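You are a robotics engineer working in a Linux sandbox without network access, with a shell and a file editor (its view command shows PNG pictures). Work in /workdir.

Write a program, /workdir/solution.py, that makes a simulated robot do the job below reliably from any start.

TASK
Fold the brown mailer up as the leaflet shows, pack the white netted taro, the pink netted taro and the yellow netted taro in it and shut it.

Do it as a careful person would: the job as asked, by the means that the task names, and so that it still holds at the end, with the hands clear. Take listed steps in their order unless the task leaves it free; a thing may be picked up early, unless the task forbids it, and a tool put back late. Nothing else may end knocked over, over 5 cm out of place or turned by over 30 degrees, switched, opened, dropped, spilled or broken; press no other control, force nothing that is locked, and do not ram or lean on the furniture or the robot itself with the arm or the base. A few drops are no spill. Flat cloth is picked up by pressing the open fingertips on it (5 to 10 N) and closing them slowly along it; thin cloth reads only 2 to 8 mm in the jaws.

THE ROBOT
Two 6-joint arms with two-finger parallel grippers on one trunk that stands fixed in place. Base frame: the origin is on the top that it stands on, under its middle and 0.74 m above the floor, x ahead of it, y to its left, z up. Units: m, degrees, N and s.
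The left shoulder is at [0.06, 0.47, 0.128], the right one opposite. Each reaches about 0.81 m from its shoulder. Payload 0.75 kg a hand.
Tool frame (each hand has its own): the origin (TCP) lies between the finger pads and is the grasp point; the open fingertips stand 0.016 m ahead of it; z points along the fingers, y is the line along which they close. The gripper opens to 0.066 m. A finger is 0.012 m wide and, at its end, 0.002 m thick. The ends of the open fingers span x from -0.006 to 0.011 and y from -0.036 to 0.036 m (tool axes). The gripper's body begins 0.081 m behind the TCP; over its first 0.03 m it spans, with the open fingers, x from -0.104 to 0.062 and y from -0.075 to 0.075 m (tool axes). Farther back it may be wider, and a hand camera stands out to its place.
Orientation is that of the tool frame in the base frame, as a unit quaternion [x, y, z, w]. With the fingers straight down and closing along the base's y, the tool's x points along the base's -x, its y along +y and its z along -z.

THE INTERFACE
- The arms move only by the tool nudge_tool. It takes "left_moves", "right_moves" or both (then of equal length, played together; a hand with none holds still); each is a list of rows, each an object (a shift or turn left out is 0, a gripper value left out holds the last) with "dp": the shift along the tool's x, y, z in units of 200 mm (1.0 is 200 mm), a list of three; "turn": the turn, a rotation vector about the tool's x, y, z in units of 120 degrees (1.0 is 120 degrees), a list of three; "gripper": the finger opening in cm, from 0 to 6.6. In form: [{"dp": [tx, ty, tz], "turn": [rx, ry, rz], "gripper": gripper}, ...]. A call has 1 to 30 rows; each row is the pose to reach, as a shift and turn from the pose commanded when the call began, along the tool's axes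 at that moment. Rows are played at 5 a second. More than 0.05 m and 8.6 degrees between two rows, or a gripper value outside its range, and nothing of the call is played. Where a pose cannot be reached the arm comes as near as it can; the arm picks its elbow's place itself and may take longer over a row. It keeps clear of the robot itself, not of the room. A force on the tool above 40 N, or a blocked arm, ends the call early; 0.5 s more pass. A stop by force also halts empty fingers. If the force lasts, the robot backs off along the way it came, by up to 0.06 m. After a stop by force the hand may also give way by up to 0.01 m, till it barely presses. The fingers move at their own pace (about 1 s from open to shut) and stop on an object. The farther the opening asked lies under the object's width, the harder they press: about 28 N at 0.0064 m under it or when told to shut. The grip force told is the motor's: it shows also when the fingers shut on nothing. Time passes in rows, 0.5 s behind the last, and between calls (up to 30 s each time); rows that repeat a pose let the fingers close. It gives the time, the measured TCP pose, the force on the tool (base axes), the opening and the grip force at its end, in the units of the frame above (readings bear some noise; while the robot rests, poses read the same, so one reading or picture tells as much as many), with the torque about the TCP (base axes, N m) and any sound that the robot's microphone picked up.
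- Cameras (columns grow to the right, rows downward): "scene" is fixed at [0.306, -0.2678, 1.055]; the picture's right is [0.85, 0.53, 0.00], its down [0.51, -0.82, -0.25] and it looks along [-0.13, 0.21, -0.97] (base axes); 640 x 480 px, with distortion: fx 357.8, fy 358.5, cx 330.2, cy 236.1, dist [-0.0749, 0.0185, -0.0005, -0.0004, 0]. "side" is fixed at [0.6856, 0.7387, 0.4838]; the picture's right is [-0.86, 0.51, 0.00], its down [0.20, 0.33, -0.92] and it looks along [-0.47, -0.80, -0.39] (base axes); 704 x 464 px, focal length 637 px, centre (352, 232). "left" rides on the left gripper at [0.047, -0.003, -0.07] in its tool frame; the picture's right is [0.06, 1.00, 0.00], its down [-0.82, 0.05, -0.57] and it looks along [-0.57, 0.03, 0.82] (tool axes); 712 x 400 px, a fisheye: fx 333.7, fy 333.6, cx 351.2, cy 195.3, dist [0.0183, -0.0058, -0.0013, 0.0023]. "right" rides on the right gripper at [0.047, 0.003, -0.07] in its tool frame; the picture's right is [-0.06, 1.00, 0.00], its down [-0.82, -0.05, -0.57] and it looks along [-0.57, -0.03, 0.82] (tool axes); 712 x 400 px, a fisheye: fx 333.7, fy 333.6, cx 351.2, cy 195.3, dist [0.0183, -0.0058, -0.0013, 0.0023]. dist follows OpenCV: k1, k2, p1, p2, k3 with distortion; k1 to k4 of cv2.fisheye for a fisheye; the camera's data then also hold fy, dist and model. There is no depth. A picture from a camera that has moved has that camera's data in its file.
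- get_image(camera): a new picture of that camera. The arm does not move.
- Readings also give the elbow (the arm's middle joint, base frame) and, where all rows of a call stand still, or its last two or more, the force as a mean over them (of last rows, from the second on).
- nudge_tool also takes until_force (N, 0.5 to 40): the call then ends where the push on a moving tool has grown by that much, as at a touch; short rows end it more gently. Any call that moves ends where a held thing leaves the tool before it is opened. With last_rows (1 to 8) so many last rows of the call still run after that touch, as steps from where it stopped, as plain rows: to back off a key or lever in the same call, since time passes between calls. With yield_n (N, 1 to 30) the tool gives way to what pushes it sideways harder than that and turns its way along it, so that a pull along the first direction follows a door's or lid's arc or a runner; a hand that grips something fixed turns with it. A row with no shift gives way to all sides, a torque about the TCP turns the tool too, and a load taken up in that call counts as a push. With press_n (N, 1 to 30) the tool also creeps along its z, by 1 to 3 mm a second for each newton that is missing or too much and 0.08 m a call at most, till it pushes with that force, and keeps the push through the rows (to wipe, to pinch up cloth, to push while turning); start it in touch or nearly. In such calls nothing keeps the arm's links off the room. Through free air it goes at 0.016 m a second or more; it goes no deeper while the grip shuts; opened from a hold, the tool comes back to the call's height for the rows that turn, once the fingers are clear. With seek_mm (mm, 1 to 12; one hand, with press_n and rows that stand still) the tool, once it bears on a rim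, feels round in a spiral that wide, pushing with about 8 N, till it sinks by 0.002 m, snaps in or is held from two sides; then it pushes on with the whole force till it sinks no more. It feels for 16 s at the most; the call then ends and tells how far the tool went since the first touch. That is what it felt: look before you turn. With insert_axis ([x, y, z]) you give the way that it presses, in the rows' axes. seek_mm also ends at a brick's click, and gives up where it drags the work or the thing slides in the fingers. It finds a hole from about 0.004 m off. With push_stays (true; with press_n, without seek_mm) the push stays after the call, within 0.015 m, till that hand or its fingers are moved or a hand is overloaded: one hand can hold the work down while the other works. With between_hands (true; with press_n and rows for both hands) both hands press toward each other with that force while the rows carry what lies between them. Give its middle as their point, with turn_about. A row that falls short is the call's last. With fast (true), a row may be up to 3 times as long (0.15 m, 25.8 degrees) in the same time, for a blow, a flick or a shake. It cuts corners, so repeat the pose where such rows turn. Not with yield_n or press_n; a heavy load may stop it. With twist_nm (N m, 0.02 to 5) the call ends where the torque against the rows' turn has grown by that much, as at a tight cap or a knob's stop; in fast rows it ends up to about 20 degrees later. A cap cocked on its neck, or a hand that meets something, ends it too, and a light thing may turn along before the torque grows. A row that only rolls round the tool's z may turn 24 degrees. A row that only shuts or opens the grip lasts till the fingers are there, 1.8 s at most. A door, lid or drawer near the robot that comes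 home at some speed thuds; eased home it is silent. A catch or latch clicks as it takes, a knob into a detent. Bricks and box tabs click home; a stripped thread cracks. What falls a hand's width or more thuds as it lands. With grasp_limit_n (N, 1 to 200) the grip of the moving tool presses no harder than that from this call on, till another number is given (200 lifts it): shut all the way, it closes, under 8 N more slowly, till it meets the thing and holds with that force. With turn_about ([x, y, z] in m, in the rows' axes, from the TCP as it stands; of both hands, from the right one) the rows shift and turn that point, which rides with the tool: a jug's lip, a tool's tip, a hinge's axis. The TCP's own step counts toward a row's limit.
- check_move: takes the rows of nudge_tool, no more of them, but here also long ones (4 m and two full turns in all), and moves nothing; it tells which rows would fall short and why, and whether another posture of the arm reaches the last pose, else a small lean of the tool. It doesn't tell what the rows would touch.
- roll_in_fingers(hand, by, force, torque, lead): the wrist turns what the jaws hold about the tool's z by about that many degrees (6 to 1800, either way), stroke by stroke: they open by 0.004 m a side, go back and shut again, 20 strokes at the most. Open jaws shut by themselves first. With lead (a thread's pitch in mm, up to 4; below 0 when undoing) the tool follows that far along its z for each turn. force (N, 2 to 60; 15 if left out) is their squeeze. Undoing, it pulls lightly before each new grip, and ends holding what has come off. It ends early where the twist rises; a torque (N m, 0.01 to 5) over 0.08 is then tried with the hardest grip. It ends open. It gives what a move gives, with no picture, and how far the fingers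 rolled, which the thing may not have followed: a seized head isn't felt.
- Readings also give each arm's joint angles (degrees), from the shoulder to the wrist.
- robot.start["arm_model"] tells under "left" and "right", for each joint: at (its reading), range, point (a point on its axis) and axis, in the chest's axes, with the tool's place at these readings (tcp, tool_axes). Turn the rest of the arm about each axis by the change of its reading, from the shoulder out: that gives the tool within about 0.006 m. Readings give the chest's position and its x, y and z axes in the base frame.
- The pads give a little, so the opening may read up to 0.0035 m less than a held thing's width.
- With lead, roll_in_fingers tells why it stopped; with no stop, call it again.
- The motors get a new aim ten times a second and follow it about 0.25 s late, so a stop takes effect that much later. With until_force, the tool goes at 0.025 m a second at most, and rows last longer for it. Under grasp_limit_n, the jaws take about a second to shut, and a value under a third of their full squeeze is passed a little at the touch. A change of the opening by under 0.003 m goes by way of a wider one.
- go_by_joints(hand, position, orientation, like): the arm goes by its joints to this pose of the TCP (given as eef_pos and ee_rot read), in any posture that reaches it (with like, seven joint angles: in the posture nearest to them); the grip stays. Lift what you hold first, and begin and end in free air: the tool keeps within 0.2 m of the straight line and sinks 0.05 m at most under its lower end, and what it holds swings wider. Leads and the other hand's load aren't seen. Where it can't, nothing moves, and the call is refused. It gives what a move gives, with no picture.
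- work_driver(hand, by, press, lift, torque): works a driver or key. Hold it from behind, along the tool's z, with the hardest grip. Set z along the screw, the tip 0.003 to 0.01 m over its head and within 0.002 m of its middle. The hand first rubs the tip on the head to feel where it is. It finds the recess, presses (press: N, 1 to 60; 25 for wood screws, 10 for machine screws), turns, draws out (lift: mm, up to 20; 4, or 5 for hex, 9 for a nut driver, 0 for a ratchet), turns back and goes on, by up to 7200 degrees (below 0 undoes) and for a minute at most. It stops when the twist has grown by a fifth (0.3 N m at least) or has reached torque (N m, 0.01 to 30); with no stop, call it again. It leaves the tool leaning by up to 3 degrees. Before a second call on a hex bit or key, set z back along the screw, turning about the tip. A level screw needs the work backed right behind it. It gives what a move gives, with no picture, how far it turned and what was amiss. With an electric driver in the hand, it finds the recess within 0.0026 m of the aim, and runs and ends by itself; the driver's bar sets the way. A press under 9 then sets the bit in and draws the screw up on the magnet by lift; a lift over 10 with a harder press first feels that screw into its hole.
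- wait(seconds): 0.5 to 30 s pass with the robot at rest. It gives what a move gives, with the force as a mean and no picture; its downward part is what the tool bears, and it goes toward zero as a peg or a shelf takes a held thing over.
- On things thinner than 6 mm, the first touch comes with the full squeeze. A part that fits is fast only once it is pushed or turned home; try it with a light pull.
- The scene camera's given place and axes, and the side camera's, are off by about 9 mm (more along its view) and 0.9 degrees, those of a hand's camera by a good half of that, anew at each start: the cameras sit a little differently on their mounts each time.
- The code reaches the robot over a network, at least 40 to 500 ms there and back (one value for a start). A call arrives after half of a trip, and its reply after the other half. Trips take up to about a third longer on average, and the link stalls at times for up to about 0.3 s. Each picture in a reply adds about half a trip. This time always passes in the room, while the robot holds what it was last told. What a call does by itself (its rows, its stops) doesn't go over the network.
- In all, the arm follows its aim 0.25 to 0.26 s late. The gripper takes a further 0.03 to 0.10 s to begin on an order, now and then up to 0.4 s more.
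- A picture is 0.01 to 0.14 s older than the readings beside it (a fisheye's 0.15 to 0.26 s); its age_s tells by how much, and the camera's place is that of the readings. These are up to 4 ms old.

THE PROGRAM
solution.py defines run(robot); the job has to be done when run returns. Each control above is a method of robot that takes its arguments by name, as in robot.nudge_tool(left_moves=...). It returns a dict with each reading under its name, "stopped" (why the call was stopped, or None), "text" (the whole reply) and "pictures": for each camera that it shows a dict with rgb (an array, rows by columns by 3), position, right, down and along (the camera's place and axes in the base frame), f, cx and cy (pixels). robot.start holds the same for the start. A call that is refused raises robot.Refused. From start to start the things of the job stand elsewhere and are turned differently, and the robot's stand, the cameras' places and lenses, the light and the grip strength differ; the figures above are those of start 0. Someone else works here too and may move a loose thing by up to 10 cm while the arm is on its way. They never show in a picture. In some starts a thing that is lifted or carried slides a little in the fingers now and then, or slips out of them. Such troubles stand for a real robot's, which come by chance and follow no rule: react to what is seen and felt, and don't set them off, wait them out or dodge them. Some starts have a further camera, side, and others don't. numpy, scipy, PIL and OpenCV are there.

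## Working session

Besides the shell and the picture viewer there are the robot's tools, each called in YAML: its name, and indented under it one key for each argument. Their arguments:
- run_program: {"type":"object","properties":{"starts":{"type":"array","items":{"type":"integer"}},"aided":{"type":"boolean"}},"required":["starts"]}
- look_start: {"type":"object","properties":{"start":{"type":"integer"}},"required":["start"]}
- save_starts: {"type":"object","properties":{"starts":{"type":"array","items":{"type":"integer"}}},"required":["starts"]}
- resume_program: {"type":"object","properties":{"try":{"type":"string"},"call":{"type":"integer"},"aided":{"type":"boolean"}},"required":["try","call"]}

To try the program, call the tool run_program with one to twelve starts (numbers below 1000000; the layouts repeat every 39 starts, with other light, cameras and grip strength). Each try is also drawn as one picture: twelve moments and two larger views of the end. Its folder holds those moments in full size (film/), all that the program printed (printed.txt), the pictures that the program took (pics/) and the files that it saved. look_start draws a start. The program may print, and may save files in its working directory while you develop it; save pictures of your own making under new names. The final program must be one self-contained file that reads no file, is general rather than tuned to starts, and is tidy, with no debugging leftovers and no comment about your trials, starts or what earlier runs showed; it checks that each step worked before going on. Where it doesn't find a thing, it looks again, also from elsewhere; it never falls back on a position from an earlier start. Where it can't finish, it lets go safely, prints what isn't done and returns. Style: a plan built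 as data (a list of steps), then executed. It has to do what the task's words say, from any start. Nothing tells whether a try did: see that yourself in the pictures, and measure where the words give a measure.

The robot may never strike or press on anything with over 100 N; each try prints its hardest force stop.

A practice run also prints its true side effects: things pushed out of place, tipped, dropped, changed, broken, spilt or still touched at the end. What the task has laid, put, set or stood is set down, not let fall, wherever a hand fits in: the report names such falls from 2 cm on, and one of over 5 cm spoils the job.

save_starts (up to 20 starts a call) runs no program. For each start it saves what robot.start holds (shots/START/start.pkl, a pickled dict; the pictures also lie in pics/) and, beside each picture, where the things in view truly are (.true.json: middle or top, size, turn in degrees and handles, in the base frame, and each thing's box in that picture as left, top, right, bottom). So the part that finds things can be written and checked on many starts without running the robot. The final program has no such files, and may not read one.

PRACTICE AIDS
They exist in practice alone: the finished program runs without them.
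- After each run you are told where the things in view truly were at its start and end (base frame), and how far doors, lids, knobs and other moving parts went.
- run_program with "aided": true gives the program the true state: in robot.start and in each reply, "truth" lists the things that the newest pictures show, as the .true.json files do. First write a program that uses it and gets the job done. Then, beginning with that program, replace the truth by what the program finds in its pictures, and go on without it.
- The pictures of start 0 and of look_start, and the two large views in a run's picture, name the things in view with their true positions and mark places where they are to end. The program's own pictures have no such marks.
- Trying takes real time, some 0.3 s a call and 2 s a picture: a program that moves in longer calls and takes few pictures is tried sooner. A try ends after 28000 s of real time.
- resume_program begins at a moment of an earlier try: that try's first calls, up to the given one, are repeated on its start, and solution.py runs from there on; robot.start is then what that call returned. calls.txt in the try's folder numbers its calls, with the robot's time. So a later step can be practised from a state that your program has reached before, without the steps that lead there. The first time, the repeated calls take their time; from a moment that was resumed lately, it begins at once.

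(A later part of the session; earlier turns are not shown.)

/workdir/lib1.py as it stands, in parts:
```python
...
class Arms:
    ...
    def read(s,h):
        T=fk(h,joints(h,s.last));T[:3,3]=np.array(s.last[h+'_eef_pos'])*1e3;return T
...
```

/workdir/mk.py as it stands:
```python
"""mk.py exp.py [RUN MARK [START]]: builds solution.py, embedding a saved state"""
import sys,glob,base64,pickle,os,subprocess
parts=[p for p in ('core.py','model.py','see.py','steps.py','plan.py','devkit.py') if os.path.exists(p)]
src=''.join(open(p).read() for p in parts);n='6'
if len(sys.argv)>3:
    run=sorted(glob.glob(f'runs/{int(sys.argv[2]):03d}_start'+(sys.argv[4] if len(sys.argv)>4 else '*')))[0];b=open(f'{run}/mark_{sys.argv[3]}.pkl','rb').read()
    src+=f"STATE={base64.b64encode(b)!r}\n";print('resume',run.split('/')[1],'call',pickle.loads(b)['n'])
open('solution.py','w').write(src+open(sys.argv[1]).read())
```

```bash
cd /workdir && sed -n 1,420p steps.py
```

```text
# ---------------------------------------------------------------- the job

COLOURS = ('white', 'pink', 'yellow')
FLIP = np.diag([1., -1, 1, 1])
HOME = fingers((255, 340, 190), 0, 0, -35)
SURVEY = [HOME, fingers((190, 210, 200), 30, 20, 10), fingers((290, 180, 100), -30, -40, -10),
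          fingers((280, 0, 100), -30, 0, -50), fingers((250, 110, 140), -20, 20, 20), fingers((160, 30, 220), 120, 40, 60),
          fingers((190, -30, 130), 160, 10, 0), fingers((270, 10, 160), 180, -30, 70), fingers((280, 250, 150), 160, -10, 60)]
LOOKOUTS = [fingers((190, 270, 230), 90, 0, 25), fingers((330, 400, 230), 90, 0, 25), fingers((330, 160, 230), 90, 0, 10)]
BENCH = flat(245, 0, 90)        # where the mailer is folded and packed
LATCHED = {'front ear': 90, 'back ear': 90, 'outer': 90, 'top': 87, 'inner': 93}
ASIDE = [(80, 255), (0, 255), (85, 280), (5, 272), (255, 490), (42, 262)]
LANE = 252      # at this y a hand passes between its own base and the mailer


def for_hand(hand, T):
    """A pose on the robot's left, for either hand."""
    return T if hand == 'left' else FLIP @ T @ FLIP


def wall_turn(sign, angle):
    """Takes a pose laid out at the upright front (-1) or back (+1) wall to the wall's angle."""
    return about((0, 56.5 * sign, 1.5), (sign, 0, 0), angle - 90)


def flap_point(outer, top, inner, along):
    """(u, z) of a point on the outside of the inner wall, for the angles of the side flap's three creases."""
    point = np.array([98.3, 1.5])
    for length, angle in ((62.9, outer), (7, outer + top), (along, outer + top + inner)):
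        point = point + length * np.array([cosd(angle), sind(angle)])
    return point + 1.5 * np.array([sind(angle), -cosd(angle)])


def taro_grip(spot, swing, lean=0):
    """The tool pose round a taro that lies along the v of a frame on the table."""
    return spot @ fingers((0, 0, 17), 0, lean, swing) @ shift(0, 0, 8)


def slide(start, goal, n=4):
    """Poses on the table, evenly from one to another."""
    turn = wrap(yaw_of(goal) - yaw_of(start))
    return [flat(*(start + (goal - start) * k)[:2, 3], yaw_of(start) + turn * k) for k in np.linspace(0, 1, n + 1)]


def apart(a, b):
    return np.linalg.norm((a - b)[:2, 3])


def at_height(T, z):
    return shift(0, 0, z - T[2, 3]) @ T


def beside_bench(hand):
    """The grip on the table from which a taro is lifted into the mailer."""
    return taro_grip(flat(260, LANE * SIDE[hand], 90), 25)


def route(hand, grip, goal):
    """Grips on the table that lead from one to another, round the arm's base."""
    way, away = [grip], (grip - shift(*shoulder(hand)))[:2, 3]
    if np.linalg.norm(away) < 200:
        way.append(shift(*away * 30 / np.linalg.norm(away), 0) @ grip)
    lane = [x for x in (way[-1][0, 3], goal[0, 3]) if x < 150]
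    if len(lane) == 1:
        lane.insert(int(way[-1][0, 3] < 150), 230)
    return way + [taro_grip(flat(x, LANE * SIDE[hand], 90), 22) for x in lane] + [goal]


class Job:
    """What is known of the mailer and the taros, and the things that the hands can do with them."""

    def __init__(self, robot):
        self.robot, self.arms = robot, Arms(robot)
        self.scene = self.edge = self.box = None
        self.fold, self.locked = {name: 0 for name in PANELS if name != 'floor'}, set()
        self.taros, self.missed, self.carried = {}, set(), None
        self.clicked, self.seated, self.lid_pressed = set(), [], False

    # ------------------------------------------------------------ looking

    def picture(self, camera):
        self.arms.wait(0.5)
        return self.arms.call('get_image', camera=camera)['pictures'][camera]

    def view(self, camera):
        picture = self.picture(camera)
        if camera == 'scene':
            return View(picture, self.scene, (0.3, 0.04))
        return View(picture, hand_camera(camera, self.arms[camera].read, picture, self.arms[camera].error))

    def blank_in_scene(self):
        """A picture by the scene camera, and the pose of the flat blank if it is seen there."""
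        picture = self.picture('scene')
        view = View(picture, camera_pose(picture))
        blank, _, share, _ = fit([view], find_blank([view]), {}, {'place': 20, 'yaw': 5}, (6, 4, 3))
        return picture, blank if share > 0.3 else None

    def survey(self):
        """Finds the flat blank, and measures the errors of arms and cameras on it."""
        self.jump_home()
        _, before = self.blank_in_scene()
        shots = []
        for hand in HANDS:
            for T in SURVEY:
                self.arms.jump(hand, self.arms[hand].solve(for_hand(hand, T)))
                picture = self.picture(hand)
                shots.append((hand, self.arms[hand].read, picture))
            self.jump_home()
        picture, after = self.blank_in_scene()
        if after is None:
            after = find_blank([View(shot, camera_pose(shot)) for _, _, shot in shots])
        elif before is not None and apart(before, after) > 3:
            raise Failed('the flat mailer has been moved')
        errors, blank, agreeing = calibrate(shots, after)
        if min(agreeing.values()) < 6:
            raise Failed('the pictures of the flat mailer do not agree')
        for hand in HANDS:
            self.arms[hand].error = errors[hand]
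        view = View(picture, camera_pose(picture), (8, 0.9))
        fit([view], blank, {}, {}, (14, 10, 6, 4, 3))
        self.scene, self.edge, self.box = view.T, table_edge(view), blank
        self.jump_home()

    def look(self, *creases, hands=HANDS):
        """Finds the mailer's place and the angles of its creases anew; those named may be anywhere."""
        views = {camera: self.view(camera) for camera in ('scene', *hands)}
        ears = [name for name in creases if 'ear' in name[0]]
        box, fold = search(list(views.values()), self.box, self.fold, [name for name in creases if name not in ears])
        slack = {'place': 8, 'yaw': 3, **{name: 10 if name in creases else 2 for name in fold if name not in self.locked}}
        box, fold, share, _ = fit(list(views.values()), box, fold, slack, (8, 5, 3))
        if share < 0.4:
            raise Failed('the mailer does not look as it should')
        for ear in ears:
            if fold['outer', ear[1]] < 15:
                fold[ear] = ear_angle(views['left' if ear[1] > 0 else 'right'], box, fold, ear)
        for side in (1, -1):
            if ('outer', side) in creases and fold['outer', side] > 78:
                fold.update({(name, side): angle for name, angle in LATCHED.items()})
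                self.locked |= {(name, side) for name in LATCHED}
        self.box, self.fold = box, fold
        self.notice_taros(views['scene'])

    def notice_taros(self, view):
        """Takes note of waiting taros that are plainly seen to lie elsewhere by now."""
        for colour, taro in self.taros.items():
            if not self.carried and not self.is_packed(colour):
                score, seen = find_taro(view, colour, taro[:2, 3], 130)
                if score > 0.8 and apart(seen, taro) > 25:
                    self.taros[colour] = seen

    def look_from_elsewhere(self):
        for hand in HANDS:
            self.arms.enter(hand, [for_hand(hand, shift(70, 20, 40) @ HOME)])
        try:
            self.look(*(name for name in self.fold if name not in self.locked))
        finally:
            self.park(*HANDS)

    def find(self, colour):
        """Where a taro lies: by the scene camera, else where it was last seen, else by the hands' cameras."""
        score, taro = find_taro(self.view('scene'), colour)
        if colour in self.missed:
            score = min(score, 0.55)
        elif colour in self.taros and score < 0.75:
            return self.taros[colour]
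        for T in LOOKOUTS:
            for hand in HANDS:
                if score < 0.7:
                    place = for_hand(hand, T)
                    self.arms.enter(hand, [place])
                    score, taro = max((score, taro), find_taro(self.view(hand), colour, place[:2, 3], 260), key=lambda b: b[0])
                    self.park(hand)
        if score < 0.5:
            raise Failed(f'the {colour} taro is not to be seen')
        self.missed.discard(colour)
        self.taros[colour] = taro
        return taro

    # ------------------------------------------------------------ plain moves

    def at(self, hand, T):
        """A tool pose laid out for the left hand at the mailer, for this hand in the base frame."""
        return self.box @ mirrored(T, SIDE[hand])

    def jump_home(self, *hands):
        for hand in hands or sorted(HANDS, key=lambda h: -SIDE[h] * self.arms[h].true()[1, 3]):
            self.arms.jump(hand, self.arms[hand].solve(for_hand(hand, HOME)))

    def park(self, *hands):
        for hand in hands:
            self.arms.enter(hand, [for_hand(hand, HOME)])
            self.arms.go({hand: [(None, OPEN)]})
            self.jump_home(hand)

    def pinch(self, hand, T):
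        self.arms.go({hand: [T]})
        self.arms.settle(hand)
        self.arms.go({hand: [(None, 8)]})
        self.grip_card(hand)

    def grip_card(self, hand):
        self.arms.go({hand: [(None, 0)]})
        if not 0.8 < self.arms.opening(hand) < 5:
            raise Failed(f'the {hand} hand did not get hold of the card')

    def let_go(self, hand, back=70, opening=40):
        self.arms.move({hand: [(None, opening)]})
        self.arms.go({hand: [self.arms[hand].aim @ shift(0, 0, -back)]})
        self.park(hand)

    def overfold(self, hand, grip, start, stages, seconds=15):
        """Takes a pinched wall well past upright, lets its crease set, and stands it up again."""
        arms = self.arms
        arms.go({hand: [grip(a) for a in span(start, 135)]})
        arms[hand].pressing = True
        for angle in stages:
            arms.go({hand: [grip(angle)]}, turn=2)
        arms.wait(seconds)
        self.trace('over', hand)
        arms.go({hand: [grip(a) for a in span(stages[-1], 135)]})
        arms[hand].pressing = False
        arms.go({hand: [grip(a) for a in span(135, 88)]})

    def front_grip(self, hand, angle=88, u=40, swing=-35, height=42):
        return self.at(hand, wall_turn(-1, angle) @ fingers((u, -56.5, height), -90, 0, swing))

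    def hold_front(self, hand, *further, swing=-35, height=42):
        grip = self.front_grip(hand, self.fold['front'], swing=swing, height=height)
        self.arms.enter(hand, [drawn_back(grip, 92, min(0, -23 - swing)), grip, *further])
        self.arms.go({hand: [(grip @ shift(0, 0, -50), 40)]})
        self.pinch(hand, grip)

    def hold_lid(self, hand, to):
        def grip(angle):
            return self.at(hand, wall_turn(1, angle) @ fingers((35, 56.5, 160), -90, 0, -12))
        _, v, z = apply(panel_poses(self.fold)['lid'], (0, 215, 1.5))
        lean = np.degrees(np.arctan2(z - 1.5, v - 56.5))
        self.arms.enter(hand, [grip(lean) @ shift(0, 0, -95), grip(lean), grip(to)])
        self.pinch(hand, grip(lean))
        self.arms.go({hand: [grip(a) for a in span(lean, to)]}, turn=3)
        self.fold['back'] += to - lean
        self.look(hands=[OTHER[hand]])

    def lies_at(self, place, within=12, turn=5):
        return apart(self.box, place) < within and abs(wrap(yaw_of(self.box) - yaw_of(place))) < turn

    def centre(self):
        """Slides the mailer back to its place by its front wall, if it has strayed."""
        if not self.lies_at(BENCH):
            self.hold_front('right', swing=-8, height=44)
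            grip = inv(self.box) @ self.arms['right'].aim
            self.arms.go({'right': [B @ grip for B in slide(self.box, BENCH)]}, step=10, turn=3)
            self.box = BENCH
            self.let_go('right')
            self.look()

    def recover(self):
        """After a failure: puts back what is carried, opens the hands and takes them away."""
        arms = self.arms
        for hand in HANDS:
            arms[hand].pressing = False
        if self.carried:
            self.put_back(*self.carried)
        for hand in sorted(HANDS, key=lambda h: arms[h].true()[2, 3]):
            if apart(arms[hand].aim, for_hand(hand, HOME)) > 5:
                arms.move({hand: [(None, min(OPEN, arms.opening(hand) + 14))]}, grasp_limit_n=200)
                clear = arms[hand].aim @ shift(0, 0, -60)
                for T in (clear, at_height(clear, max(150, clear[2, 3]))):
                    if arms.allows(hand, [T]):
                        arms.move({hand: [T]}, step=15)
                try:
                    self.park(hand)
                except Failed:
                    self.jump_home(hand)

    # ------------------------------------------------------------ the taros

    def overhang(self):
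        """The place of the blank at which its front wall stands out over the table's edge."""
        return flat(min(self.edge - 52, 334), 0, 90)

    def overhangs(self):
        u, v, _ = apply(inv(self.overhang()), self.box[:3, 3])
        return abs(u) < 20 and abs(v) < 9 and self.lies_at(self.overhang(), 25, 4)

    def in_the_way(self, taro, lying=False):
        """Whether the hands or the sliding blank pass a place. A taro already lying there may stay if the blank recedes."""
        x, y = taro[:2, 3]
        gaps = [np.hypot(*(apply(B, POINTS)[:, :2] - (x, y)).T).min() for B in slide(self.box, self.overhang(), 24)]
        return (abs(y) < np.interp(x, (100, 130, 190, 210), (235, 320, 320, 470))
                or min(gaps) < (np.clip(gaps[0] - 3, 20, 48) if lying else 48))

    def grip_for(self, hand, taro):
        """A grip across a taro from which the wrist can carry it off. Near the arm's base it has to be askew."""
        away = (taro - shift(*shoulder(hand)))[:3, 3] * (1, 1, 0)
        away /= np.linalg.norm(away)
        axis = wrap(yaw_of(taro), 180)
        sign = np.sign(wrap(np.degrees(np.arctan2(away[1], away[0])) - axis))
        for askew in range(0, 91, 15):
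            for swing, lean in ((22, 0), (22, 12), (36, 0), (36, 14)):
                grips = [taro_grip(flat(*taro[:2, 3], axis + turn + sign * askew), swing, lean * SIDE[hand]) for turn in (90, 270)]
                grips = [T for T in grips if self.arms.can_follow(hand, [shift(0, 0, 110) @ T, *route(hand, T, beside_bench(hand))])]
                if grips and self.arms.allows(hand, [shift(0, 0, 110) @ grips[0], shift(*-6 * away) @ grips[0]]):
                    return grips[0], askew
        raise Failed('a taro is out of reach')

    def pick(self, hand, colour):
        """Comes down on a taro, looking at it on the way, and shuts the fingers on it."""
        arms, height = self.arms, 110
        for _ in range(6):
            taro = self.taros[colour]
            grip, askew = self.grip_for(hand, taro)
            arms.enter(hand, [shift(0, 0, height) @ grip, *route(hand, grip, beside_bench(hand))])
            score, seen = find_taro(self.view(hand), colour, taro[:2, 3])
            self.note(colour, score, seen)
            if score < 0.5:
                self.missed.add(colour)
                raise Failed(f'the {colour} taro is not where it was')
            self.taros[colour] = seen
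            if height < 110 and apart(seen, taro) < 6 and abs(wrap(yaw_of(seen) - yaw_of(taro), 180)) < 20:
                break
            height = 55 if apart(seen, taro) < 30 else 110
        else:
            raise Failed(f'the {colour} taro does not keep still')
        arms.go({hand: [grip]}, step=10)
        arms.settle(hand)
        arms.go({hand: [(None, 0)]}, grasp_limit_n=15)
        arms.wait(1.5)
        self.trace(f'gripped {askew}', hand)
        if not 25 < arms.opening(hand) < 64.5:
            raise Failed(f'the fingers missed the {colour} taro')
        self.carried = hand, grip, colour
        return grip, askew

    def carry(self, hand, colour, grip, goal):
        """From a grip on the table to above another, as low as the other taros allow."""
        way = route(hand, grip, goal)
        passed = [T for a, b in zip(way, way[1:]) for T in slide(a, b, 20)]
        crossed = any(apart(T, taro) < 70 for T in passed for c, taro in self.taros.items() if c != colour)
        self.arms.go({hand: [shift(0, 0, 45 if crossed else 15) @ T for T in way] + [shift(0, 0, 15) @ goal]}, step=20, carrying=True)

    def put_back(self, hand, grip, colour):
        """Lowers a taro that is still held: where it was picked up, or else where the hand has got to."""
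        arms, self.carried = self.arms, None
        self.missed.add(colour)
        arms.wait(2)
        if arms.opening(hand) < 25:
            return
        try:
            if abs(arms[hand].aim[1, 3]) < 200 and arms[hand].aim[0, 3] > 150:
                arms.go({hand: [at_height(T, 110) for T in (arms[hand].aim, beside_bench(hand))]}, step=15)
            self.carry(hand, colour, at_height(arms[hand].aim, grip[2, 3]), grip)
        except Failed as trouble:
            print(f'The {colour} taro cannot be taken back: {trouble}')
        arms.move({hand: [at_height(arms[hand].aim, grip[2, 3])]}, step=4)

    def set_down(self, hand, colour, goal):
        arms, above = self.arms, at_height(self.arms[hand].aim, goal[2, 3] + 81)
        arms.go({hand: [shift(0, 0, 8) @ goal]}, step=12, carrying=True)
        arms.settle(hand)
        arms.go({hand: [goal]}, step=4)
        self.trace('down', hand)
        self.carried = None
        arms.go({hand: [(None, min(OPEN, arms.opening(hand) + 8))]}, grasp_limit_n=200)
        arms.go({hand: [above]}, step=15)
        score, self.taros[colour] = find_taro(self.view(hand), colour, goal[:2, 3], 60)
        self.note(colour, score, self.taros[colour])
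        if score < 0.45:
            self.missed.add(colour)
            raise Failed(f'the {colour} taro is not where it was set down')

    def is_clear(self, colour):
        return not self.in_the_way(self.taros[colour], True)

    def is_packed(self, colour):
        u, v = (inv(self.box) @ self.taros[colour])[:2, 3]
        return abs(u) < 80 and abs(v) < 45 and colour not in self.missed

    def move_aside(self, hand, colour, grip):
        spots = [T for T in (flat(x, y * SIDE[hand], 90) for x, y in ASIDE)
                 if all(apart(T, other) > 78 for c, other in self.taros.items() if c != colour)]
        spots = [T for T in spots if self.fold['back'] > 45 or not self.in_the_way(T)]
        if not spots:
            raise Failed(f'there is no room for the {colour} taro')
        goal = taro_grip(spots[0], 22)
        self.carry(hand, colour, grip, goal)
        self.set_down(hand, colour, goal)
        self.park(hand)

    def put_aside(self, colour):
        hand = 'left' if self.find(colour)[1, 3] > 0 else 'right'
        if not self.is_clear(colour):
            self.move_aside(hand, colour, self.pick(hand, colour)[0])

    def pack(self, colour, u, v):
        """Carries a taro low to the mailer's side, looks at the mailer once more, and lifts the taro in."""
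        arms = self.arms
        self.centre()
        hand = 'left' if self.find(colour)[1, 3] > self.box[1, 3] else 'right'
        if self.is_packed(colour):
            return
        grip, askew = self.pick(hand, colour)
        if askew > 15:
            self.move_aside(hand, colour, grip)
            grip, _ = self.pick(hand, colour)
        self.carry(hand, colour, grip, beside_bench(hand))
        self.look(hands=[OTHER[hand]])
        if not self.lies_at(BENCH, 25, 10):
            raise Failed('the mailer has been moved')
        near = taro_grip(self.box @ shift(150 * SIDE[hand], -15, 0), 25)
        goal = taro_grip(self.box @ shift(u, v, 3), 25, 9 * np.sign(u))
        arms.go({hand: [shift(0, 0, 15) @ near, shift(0, 0, 84) @ near]}, step=20, carrying=True)
        arms.go({hand: [shift(max(0, v), 0, 81) @ goal]}, step=20, carrying=True)
        self.set_down(hand, colour, goal)
        arms.go({hand: [shift(0, 0, 105) @ beside_bench(hand)]})
        self.park(hand)

    # ------------------------------------------------------------ the front and back walls
```

```bash
cd /workdir && sed -n 420,820p steps.py
```

```text
    # ------------------------------------------------------------ the front and back walls

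    def drag(self):
        """Slides the blank under two fingertips."""
        arms = self.arms

        def tip(hand, box, z=None):
            """Without a height, a little below the card; nearer its shoulder the arm is stiffer."""
            T = box @ mirrored(fingers((130, -20, 0), 0, 0, 10), SIDE[hand])
            return shift(0, 0, np.interp(apart(T, shift(*shoulder(hand))), (250, 450), (-0.5, -4)) if z is None else z) @ T
        for hand in HANDS:
            arms.enter(hand, [tip(hand, self.box, 120), tip(hand, self.box)])
        arms.go({h: [(tip(h, self.box, 14), 8)] for h in HANDS})
        arms.settle(*HANDS)
        for hand in HANDS:
            arms[hand].pressing = True
        arms.go({h: [tip(h, self.box)] for h in HANDS}, step=5)
        arms.go({h: [tip(h, B) for B in slide(self.box, self.overhang())] for h in HANDS}, step=10, turn=3)
        self.box = self.overhang()
        self.trace('dragged', *HANDS)
        arms.go({h: [shift(*(arms[h].aim - arms[h].true())[:2, 3], 0) @ arms[h].aim] for h in HANDS}, step=4)
        for hand in HANDS:
            arms[hand].pressing = False
        arms.go({h: [shift(0, 0, 15) @ arms[h].true(), tip(h, self.box, 120)] for h in HANDS})
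        self.park(*HANDS)

    def raise_front(self, hand='right'):
        """Pinches the front wall from the side, where it stands out over the table's edge, and folds it up."""
        arms = self.arms

        def grip(angle):
            return self.front_grip(hand, angle, 80, -53)
        under = shift(0, 0, -12) @ grip(26)
        way = [shift(0, 0, 100) @ grip(60) @ shift(0, 0, -60), under @ shift(0, 0, -62), under]
        arms.enter(hand, way + [grip(a) for a in span(26, 137, 20)])
        arms.go({hand: [(way[1], 50), under]})
        arms.settle(hand)
        arms.go({hand: [(grip(26), 16)]}, step=3)
        self.grip_card(hand)
        arms.go({hand: [grip(a) for a in span(26, 136)]})
        self.trace('front', hand)
        arms.wait(5)
        arms.go({hand: [grip(a) for a in span(136, 80)]})
        self.fold['front'] = 78
        self.let_go(hand, 60, 30)

    def upright_grip(self, angle):
        return self.front_grip('right', angle, 40, -8, 44)

    def set_front(self):
        """Overfolds the front wall till it stays upright."""
        near = flat(min(self.box[0, 3], 295), 0, 90)
        self.hold_front('right', *(near @ inv(self.box) @ self.upright_grip(a) for a in (90, 120, 152)), swing=-8, height=44)
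        self.box = near
        self.arms.go({'right': [self.upright_grip(self.fold['front'])]}, step=10)
        self.overfold('right', self.upright_grip, self.fold['front'], (140, 145, 149))
        self.fold['front'] = 87
        self.let_go('right')

    def ear_grip(self, wall, ear=None, along=17, low=0):
        """The left hand's grip on the back ear, bent so that the hand stays clear of the table."""
        ear = np.interp(wall, (0, 60, 105, 150), (45, 0, 0, -35)) if ear is None else ear
        return self.at('left', wall_turn(1, wall) @ about((95, 56.5, 0), (0, 0, -1), ear)
                       @ fingers((95 + along, 56.5 - low, 44.5), -90, 0, -62))

    def pinch_flat_ear(self, *further):
        """The right hand tips the mailer, so that a finger of the left gets under the back ear."""
        arms, grip = self.arms, self.ear_grip
        arms.go({'right': [self.box @ about((-98, 0, 0), (0, -1, 0), 9) @ inv(self.box) @ self.upright_grip(88)]}, turn=2)
        self.trace('tipped', 'right')

        def under(u, z):
            return shift(0, u - 105.6, z - 12) @ grip(0, 45, 15, 33)
        arms.enter('left', [shift(0, 0, 70) @ grip(10, 10) @ shift(0, 0, -70), under(170, 30), under(170, 7), under(136, 7),
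                            grip(0), *further])
        arms.go({'left': [under(170, 30), under(165, 10)]})
        arms.settle('left')
        arms.go({'left': [under(128, 10)]}, step=10)
        arms.go({'right': [self.upright_grip(88)]}, turn=2)
        arms.go({'left': [under(120, 16), grip(0, 45, low=33)]}, step=5)
        self.trace('under', *HANDS)
        arms.settle('right')
        arms.go({'left': [(grip(0), 8)]}, step=3)
        arms.settle(*HANDS, within=2)
        self.grip_card('left')

    def raise_back(self):
        """The right hand draws the lid out from under the pole; the left folds the back wall up by its ear."""
        arms, grip, start = self.arms, self.ear_grip, self.fold['back']
        self.hold_front('right', swing=-8, height=44)
        self.box = flat(345, 0, 90)
        arms.go({'right': [self.upright_grip(88)]}, step=10)
        further = [grip(60)] + [BENCH @ inv(self.box) @ grip(a) for a in span(60, 158, 20)]
        if start < 18:
            self.pinch_flat_ear(*further)
        else:
            ear = grip(start, self.fold['back ear', 1])
            arms.enter('left', [shift(0, 0, 50) @ ear @ shift(0, 0, -70), ear, *further])
            arms.go({'left': [(ear @ shift(0, 0, -55), 30)]})
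            self.pinch('left', ear)
        self.trace('pinched', *HANDS)
        arms.go({'left': [grip(a) for a in span(start, 70)]})
        self.box, self.fold['back'] = BENCH, 70
        arms.go({'right': [self.upright_grip(88)], 'left': [grip(70)]}, step=10)
        self.let_go('right', 60)
        self.overfold('left', grip, 70, (142, 149, 156))
        self.fold.update({'back': 85, ('back ear', 1): -10, ('back ear', -1): -15})
        self.let_go('left')

    def set_back(self):
        """Overfolds the back wall once more."""
        self.centre()
        self.hold_lid('right', 85)
        grip = self.ear_grip(85)
        self.arms.enter('left', [grip @ shift(0, 0, -90), grip] + [self.ear_grip(a) for a in span(85, 160, 20)])
        self.pinch('left', grip)
        self.let_go('right', 95)
        self.overfold('left', self.ear_grip, 85, (142, 150, 159), 25)
        self.let_go('left')

    # ------------------------------------------------------------ the ears and the side walls

    def fold_ear(self, hand, ear):
        """One hand holds the ear's wall; a fingertip of the other sweeps the ear well inward."""
        arms, sign = self.arms, 1 if ear == 'back ear' else -1
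        self.centre()
        if sign > 0:
            self.hold_lid(OTHER[hand], 90)
        else:
            self.hold_front(OTHER[hand])

        def tip(angle, gap=3.5, radius=42):
            turn = about((95, 56.5 * sign, 0), (0, 0, -sign), angle)
            return self.at(hand, fingers(apply(turn, (95 + radius, (56.5 + gap) * sign, 27)), -96 - 6 * sign, 0, -55))
        first = tip(-26, 17, 40)
        way = [shift(0, 0, 50) @ first @ shift(0, 0, -85), first @ shift(0, 0, -35), first]
        push = [tip(a) for a in span(-30, 140, 10)]
        arms.enter(hand, way + push)
        arms.go({hand: [(way[1], 0), first]})
        arms.settle(hand)
        arms.go({hand: push}, step=8)
        arms.wait(10)
        self.trace('ear', hand)
        arms.go({hand: [tip(a) for a in span(140, 70, 10)] + [tip(70) @ shift(0, 0, -60)]}, step=12)
        self.fold[ear, SIDE[hand]] = 80
        self.park(hand)
        self.let_go(OTHER[hand], 95)

    def side_tip(self, hand, point, slope, opening=0, finger=-1):
        """Pose and opening with the inner (-1) or outer (+1) fingertip at a point (u, z)."""
        return self.at(hand, fingers((point[0], -15, point[1]), 0, slope - 90, 10, finger * opening / 2)), opening

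    def rolling(self, hand, total):
        """Pose and opening at an upright side flap whose two upper creases are bent by so much in all."""
        top = np.interp(total, (20, 105, 150, 175), (14, 90, 88, 72))
        point = flap_point(90, top, total - top, np.interp(total, (108, 150), (18, 54)))
        slope = np.interp(total, (20, 60, 100, 150), (50, 46, 58, 90))
        return self.side_tip(hand, point, slope, min(OPEN, (np.interp(total, (130, 170), (104, 101.5)) - point[0]) / sind(slope)))

    def flap_lies_flat(self, hand):
        """Whether a hand's camera sees card on the table at its side of the mailer."""
        view = self.view(hand)
        points = [(u * SIDE[hand], v, 3) for u in range(150, 191, 5) for v in range(0, 26, 5)]
        return sample(view.card, view.project(apply(self.box, points))).mean() > -0.3

    def roll_side(self, hand):
        """The other hand holds the lid and tips the mailer, so that a finger gets under the side flap; that finger
        lifts the flap and rolls it over the ears, pushing close to the narrow top so that its crease bends first.
        A flap that has sprung back is caught between the open fingers."""
        arms, holder, side = self.arms, OTHER[hand], SIDE[hand]
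        tip, roll = partial(self.side_tip, hand), partial(self.rolling, hand)
        self.centre()
        self.hold_lid(holder, 91)
        if self.fold['top', side] + self.fold['inner', side] < 55:
            way = [tip((255, 90), 40), tip((255, 20), 40), tip((208, 20), 40)]
            rise = [tip(flap_point(a, 10, 10, np.interp(a, (25, 80), (38, 18))), np.interp(a, (20, 60), (40, 50)))
                    for a in span(5, 90, 5)] + [roll(a) for a in span(20, 100, 8)]
            tipped = 9
        else:
            way = [tip((210, 90), 30, OPEN, 1), tip((200, 22), 30, OPEN, 1), tip((150, 22), 30, OPEN, 1)]
            rise = [tip((99.8 + 55 * cosd(a), 1.5 + 55 * sind(a)), np.interp(a, (45, 90), (30, 50)), OPEN, 1) for a in span(30, 90)]
            tipped = 0
        over, down, home = [roll(108)], [roll(a) for a in span(108, 156, 6)], [roll(a) for a in span(156, 180, 8)]
        arms.enter(hand, [T for T, _ in way + rise + over + down + home])
        held = arms[holder].aim
        arms.go({holder: [self.box @ about((-98 * side, 0, 0), (0, -side, 0), tipped) @ inv(self.box) @ held]}, turn=2)
        arms.go({hand: way[:2]})
        arms.settle(hand)
        arms.go({hand: way[2:]}, step=8)
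        self.trace('under', hand)
        arms.go({holder: [held], hand: rise[:1]}, turn=2, step=8)
        arms.go({hand: rise[1:8]}, step=8)
        self.trace('risen', hand)
        if tipped and self.flap_lies_flat(hand):
            raise Failed('the finger did not get under the side flap')
        arms.go({hand: rise[8:] + over}, step=8)
        arms.settle(hand, within=2)
        arms.wait(8)
        self.trace('top', hand)
        arms.go({hand: down}, step=8)
        arms.wait(4)
        self.trace('dwelt', hand)
        arms.clicks = 0
        arms.go({hand: home}, step=8)
        self.trace('rolled', hand)
        self.finish_side(hand)

    def lock_side(self, hand):
        """Comes down astride a side wall that stands, but whose tabs have not been heard to click."""
        self.centre()
        self.hold_lid(OTHER[hand], 91)
        astride, _ = self.rolling(hand, 180)
        self.arms.enter(hand, [shift(0, 0, 110) @ astride, astride])
        self.arms.go({hand: [(shift(0, 0, 70) @ astride, 36)]})
        self.arms.settle(hand)
        self.arms.clicks = 0
        self.arms.go({hand: [astride]}, step=10)
        self.finish_side(hand)

    def finish_side(self, hand):
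        arms, side = self.arms, SIDE[hand]
        self.latch(hand)
        clear = at_height(arms[hand].aim, 110)
        arms.go({hand: [clear, shift(0, 70 * side, 10) @ clear]}, step=15)
        self.fold.update({(name, side): angle for name, angle in LATCHED.items()})
        for down in (56, 55, 53):
            self.park(hand)
            self.look(hands=[hand])
            if self.seat(hand, down) and arms.clicks:
                break
        self.seated.append(hand)
        if arms.clicks:
            self.clicked.add(hand)
        self.park(hand)
        self.let_go(OTHER[hand], 95)

    def is_locked(self, hand):
        """A click may go unheard, so a wall that stands after it has been pressed home twice counts as locked too."""
        return self.fold['outer', SIDE[hand]] >= 78 and (hand in self.clicked or self.seated.count(hand) > 1)

    def latch(self, hand):
        """Squeezes a rolled side wall and strokes it down till its tabs click into the floor."""
        arms, start = self.arms, self.arms[hand].aim
        for squeeze in (8, 8, 12, 8, 12, 8):
            arms.go({hand: [start]}, step=3)
            arms.go({hand: [(None, 0)]}, grasp_limit_n=squeeze)
            self.trace('squeezed', hand)
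            if arms.opening(hand) < 6:
                raise Failed('the side flap is not between the fingers')
            arms[hand].pressing = True
            for depth in (3, 6, 9, 12):
                if not arms.clicks and arms.force(hand)[2] < 26:
                    arms.go({hand: [shift(0, 0, -depth) @ start]}, step=1.5)
                    arms.wait(3)
                    self.trace('stroke', hand)
            arms.wait(6)
            arms.go({hand: [shift(0, 0, -2) @ start]}, step=3)
            arms[hand].pressing = False
            if arms.clicks:
                break
            arms.go({hand: [(None, 12)]})
        arms.go({hand: [(None, 30)]}, grasp_limit_n=200)
        self.trace('opened', hand)

    def seat(self, hand, down):
        """Presses a side wall down, so that its tabs go into the slots of the floor: on its narrow top, and once more
        on that top's inner edge. Tells whether the finger bore on it."""
        arms, bore = self.arms, False

        def tip(z, u=92.5):
            return self.at(hand, fingers((u, -20, z), -25, 0, 0))
        beside = shift(20, 90 * SIDE[hand], 0) @ tip(105)
        arms.enter(hand, [beside, tip(105), tip(60)])
        arms.go({hand: [(None, 0), tip(105)]})
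        for u in (93, 88.5):
            arms.go({hand: [tip(74, u)]})
            arms.settle(hand)
            arms[hand].pressing = True
            for z in span(67, down, 2.5):
                arms.go({hand: [tip(z, u)]}, step=2)
            self.trace('seat', hand)
            arms.wait(8)
            bore |= arms[hand].true()[2, 3] > arms[hand].aim[2, 3] + 5
            arms.go({hand: [tip(72, u)]}, step=4)
            arms[hand].pressing = False
        arms.go({hand: [tip(105), beside]})
        return bore

    # ------------------------------------------------------------ the lid

    def fold_wing(self, hand):
        arms = self.arms
        self.centre()
        self.hold_lid(OTHER[hand], 88)

        def tip(angle, gap=3.5):
            radius = np.interp(angle, (0, 50, 100, 150), (42, 54, 46, 42))
            point = apply(about((87, 56.5, 0), (0, 0, -1), angle), (87 + radius, 56.5 + gap, 130))
            return self.at(hand, fingers(point, 90 - np.interp(angle, (60, 150), (0, 25)), 0, 65))
        first = tip(0, 22)
        push = [tip(a) for a in span(-10, 161, 10)]
        arms.enter(hand, [first @ shift(0, 0, -60), first] + push)
        arms.go({hand: [(first, 0)]})
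        arms.settle(hand)
        arms.go({hand: push[:7]}, step=4)
        arms.go({hand: push[7:]}, step=6)
        arms.wait(12)
        self.trace('wing', hand)
        arms.go({hand: [tip(a) for a in span(161, 80, 10)] + [tip(80) @ shift(0, 0, -60)]}, step=12)
        self.fold['wing', SIDE[hand]] = 89
        self.park(hand)
        self.let_go(OTHER[hand], 95)

    def bend_tuck(self, hand='right'):
        arms = self.arms
        self.centre()

        def grip(angle):
            return self.at(hand, about((0, 56.5, 175), (1, 0, 0), angle) @ fingers((30, 56.5, 190), -90, 0, -30))
        arms.enter(hand, [grip(0) @ shift(0, 0, -70)] + [grip(a) for a in span(-20, 100, 20)])
        arms.go({hand: [(None, 50)]})
        self.pinch(hand, grip(0))
        arms.go({hand: [grip(a) for a in span(0, 100)]})
        arms.wait(5)
        self.trace('tuck', hand)
        arms.go({hand: [grip(a) for a in span(100, 55)]})
        self.fold['tuck'] = 55
        self.let_go(hand)

    def on_lid(self, hand, lid, tilt, opening=OPEN):
        """Pose and opening with the rear fingertip on the lid, for an angle of the lid."""
        point = apply(panel_poses({'back': 90, 'lid': lid})['lid'], (-35, 119.7 + 80, 0))
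        return self.at(hand, fingers(point, -90, tilt, -15, -opening / 2)), opening

    def shut(self, hand='right'):
        """One hand straddles lid and tuck flap and steers the flap in behind the front wall; the other backs the box."""
        arms, holder = self.arms, OTHER[hand]
        start = (self.fold['lid'], self.fold['tuck']) if self.fold['lid'] > 8 else (0, 50)
        if start[0] == 0:
            self.centre()

        def straddle(lid, tuck, gap=0, behind=0):
            P = panel_poses({'back': 90, 'lid': lid, 'tuck': tuck})
            front, rear = apply(P['tuck'], (-35, 230 + 36, -gap)), apply(P['lid'], (-35, 119.7 + 76, -behind))
            line = front - rear
            tilt = np.degrees(np.arctan2(line[2], -line[1]))
            opening = min(OPEN, np.linalg.norm(line))
            return self.at(hand, fingers(front, -90, tilt, -15, opening / 2)), opening
        lower = [a for a in ((10, 65, 0, 22), (20, 75, 0, 15), (30, 82, 0, 7)) if a[0] > start[0] + 4]
        way = [straddle(*a) for a in ((*start, 8, 26), *lower, (40, 88))]
        bend = [straddle(*a) for a in ((42, 100), (44, 110), (46, 116), (54, 116), (61, 115), (66, 113), (71, 111))]
        down = [self.on_lid(hand, *a) for a in ((74, -30, 45), (77, -18, 50), (82, -2), (87, 6))]
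        above = drawn_back(way[0][0], 53, -12)
        arms.enter(hand, [shift(0, 170 * SIDE[hand], 20) @ above, above] + [T for T, _ in way + bend + down + [self.on_lid(hand, 96, 8)]])
        arms.go({hand: [above, (None, way[0][1]), way[0]]})
        arms.settle(hand)
        arms.go({hand: way[1:]}, step=5, turn=3)
        self.fold.update(lid=37, tuck=84)
        self.trace('over', hand)
        place = self.box
        self.look(hands=[holder])
        if not self.lies_at(place, 10):
            raise Failed('the mailer slides instead of its lid bending')
        self.box = place
        stop = self.at(holder, fingers((42, 61, 40), 115, 0, 50, -2))
        away = [shift(-12, 0, 0) @ stop, shift(-12, 0, 0) @ stop @ shift(0, 0, -150)]
        arms.enter(holder, away[::-1] + [stop])
        arms.go({holder: [(away[0], 0)]})
        arms.go({holder: [stop]}, step=4)
        arms.settle(holder)
        self.trace('backed', holder)
        for stage in bend + down:
            arms.go({hand: [stage]}, step=5, turn=3)
            arms.settle(hand, within=1.5)
            if arms.force(hand)[2] > 18:
                raise Failed('the lid does not go down')
        self.trace('down', hand)
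        self.hold_lid_down(hand)
        arms.go({holder: away})
        self.park(*HANDS)

    def press_lid(self, hand='right'):
        """Presses home a lid whose tuck flap is already inside."""
        touch, _ = self.on_lid(hand, self.fold['lid'] - 4, 6)
        self.arms.enter(hand, [shift(0, 0, 70) @ touch, touch, self.on_lid(hand, 96, 8)[0]])
        self.arms.go({hand: [touch]})
        self.arms.settle(hand)
        self.hold_lid_down(hand)
        self.park(hand)

    def hold_lid_down(self, hand):
        arms = self.arms
        arms[hand].pressing = True
        arms.go({hand: [self.on_lid(hand, 96, 8)]}, step=3)
        arms.wait(15)
        self.trace('pressed', hand)
        self.fold.update(lid=90, tuck=90)
        self.lid_pressed, arms[hand].pressing = True, False
        arms.go({hand: [shift(0, 0, 70) @ arms[hand].aim]}, step=10)
```

```bash
cd /workdir && cat e17.py && python mk.py e17.py && python -c "import ast;ast.parse(open('solution.py').read())"
```

```text
def run(robot):
    play(begin(robot))
```

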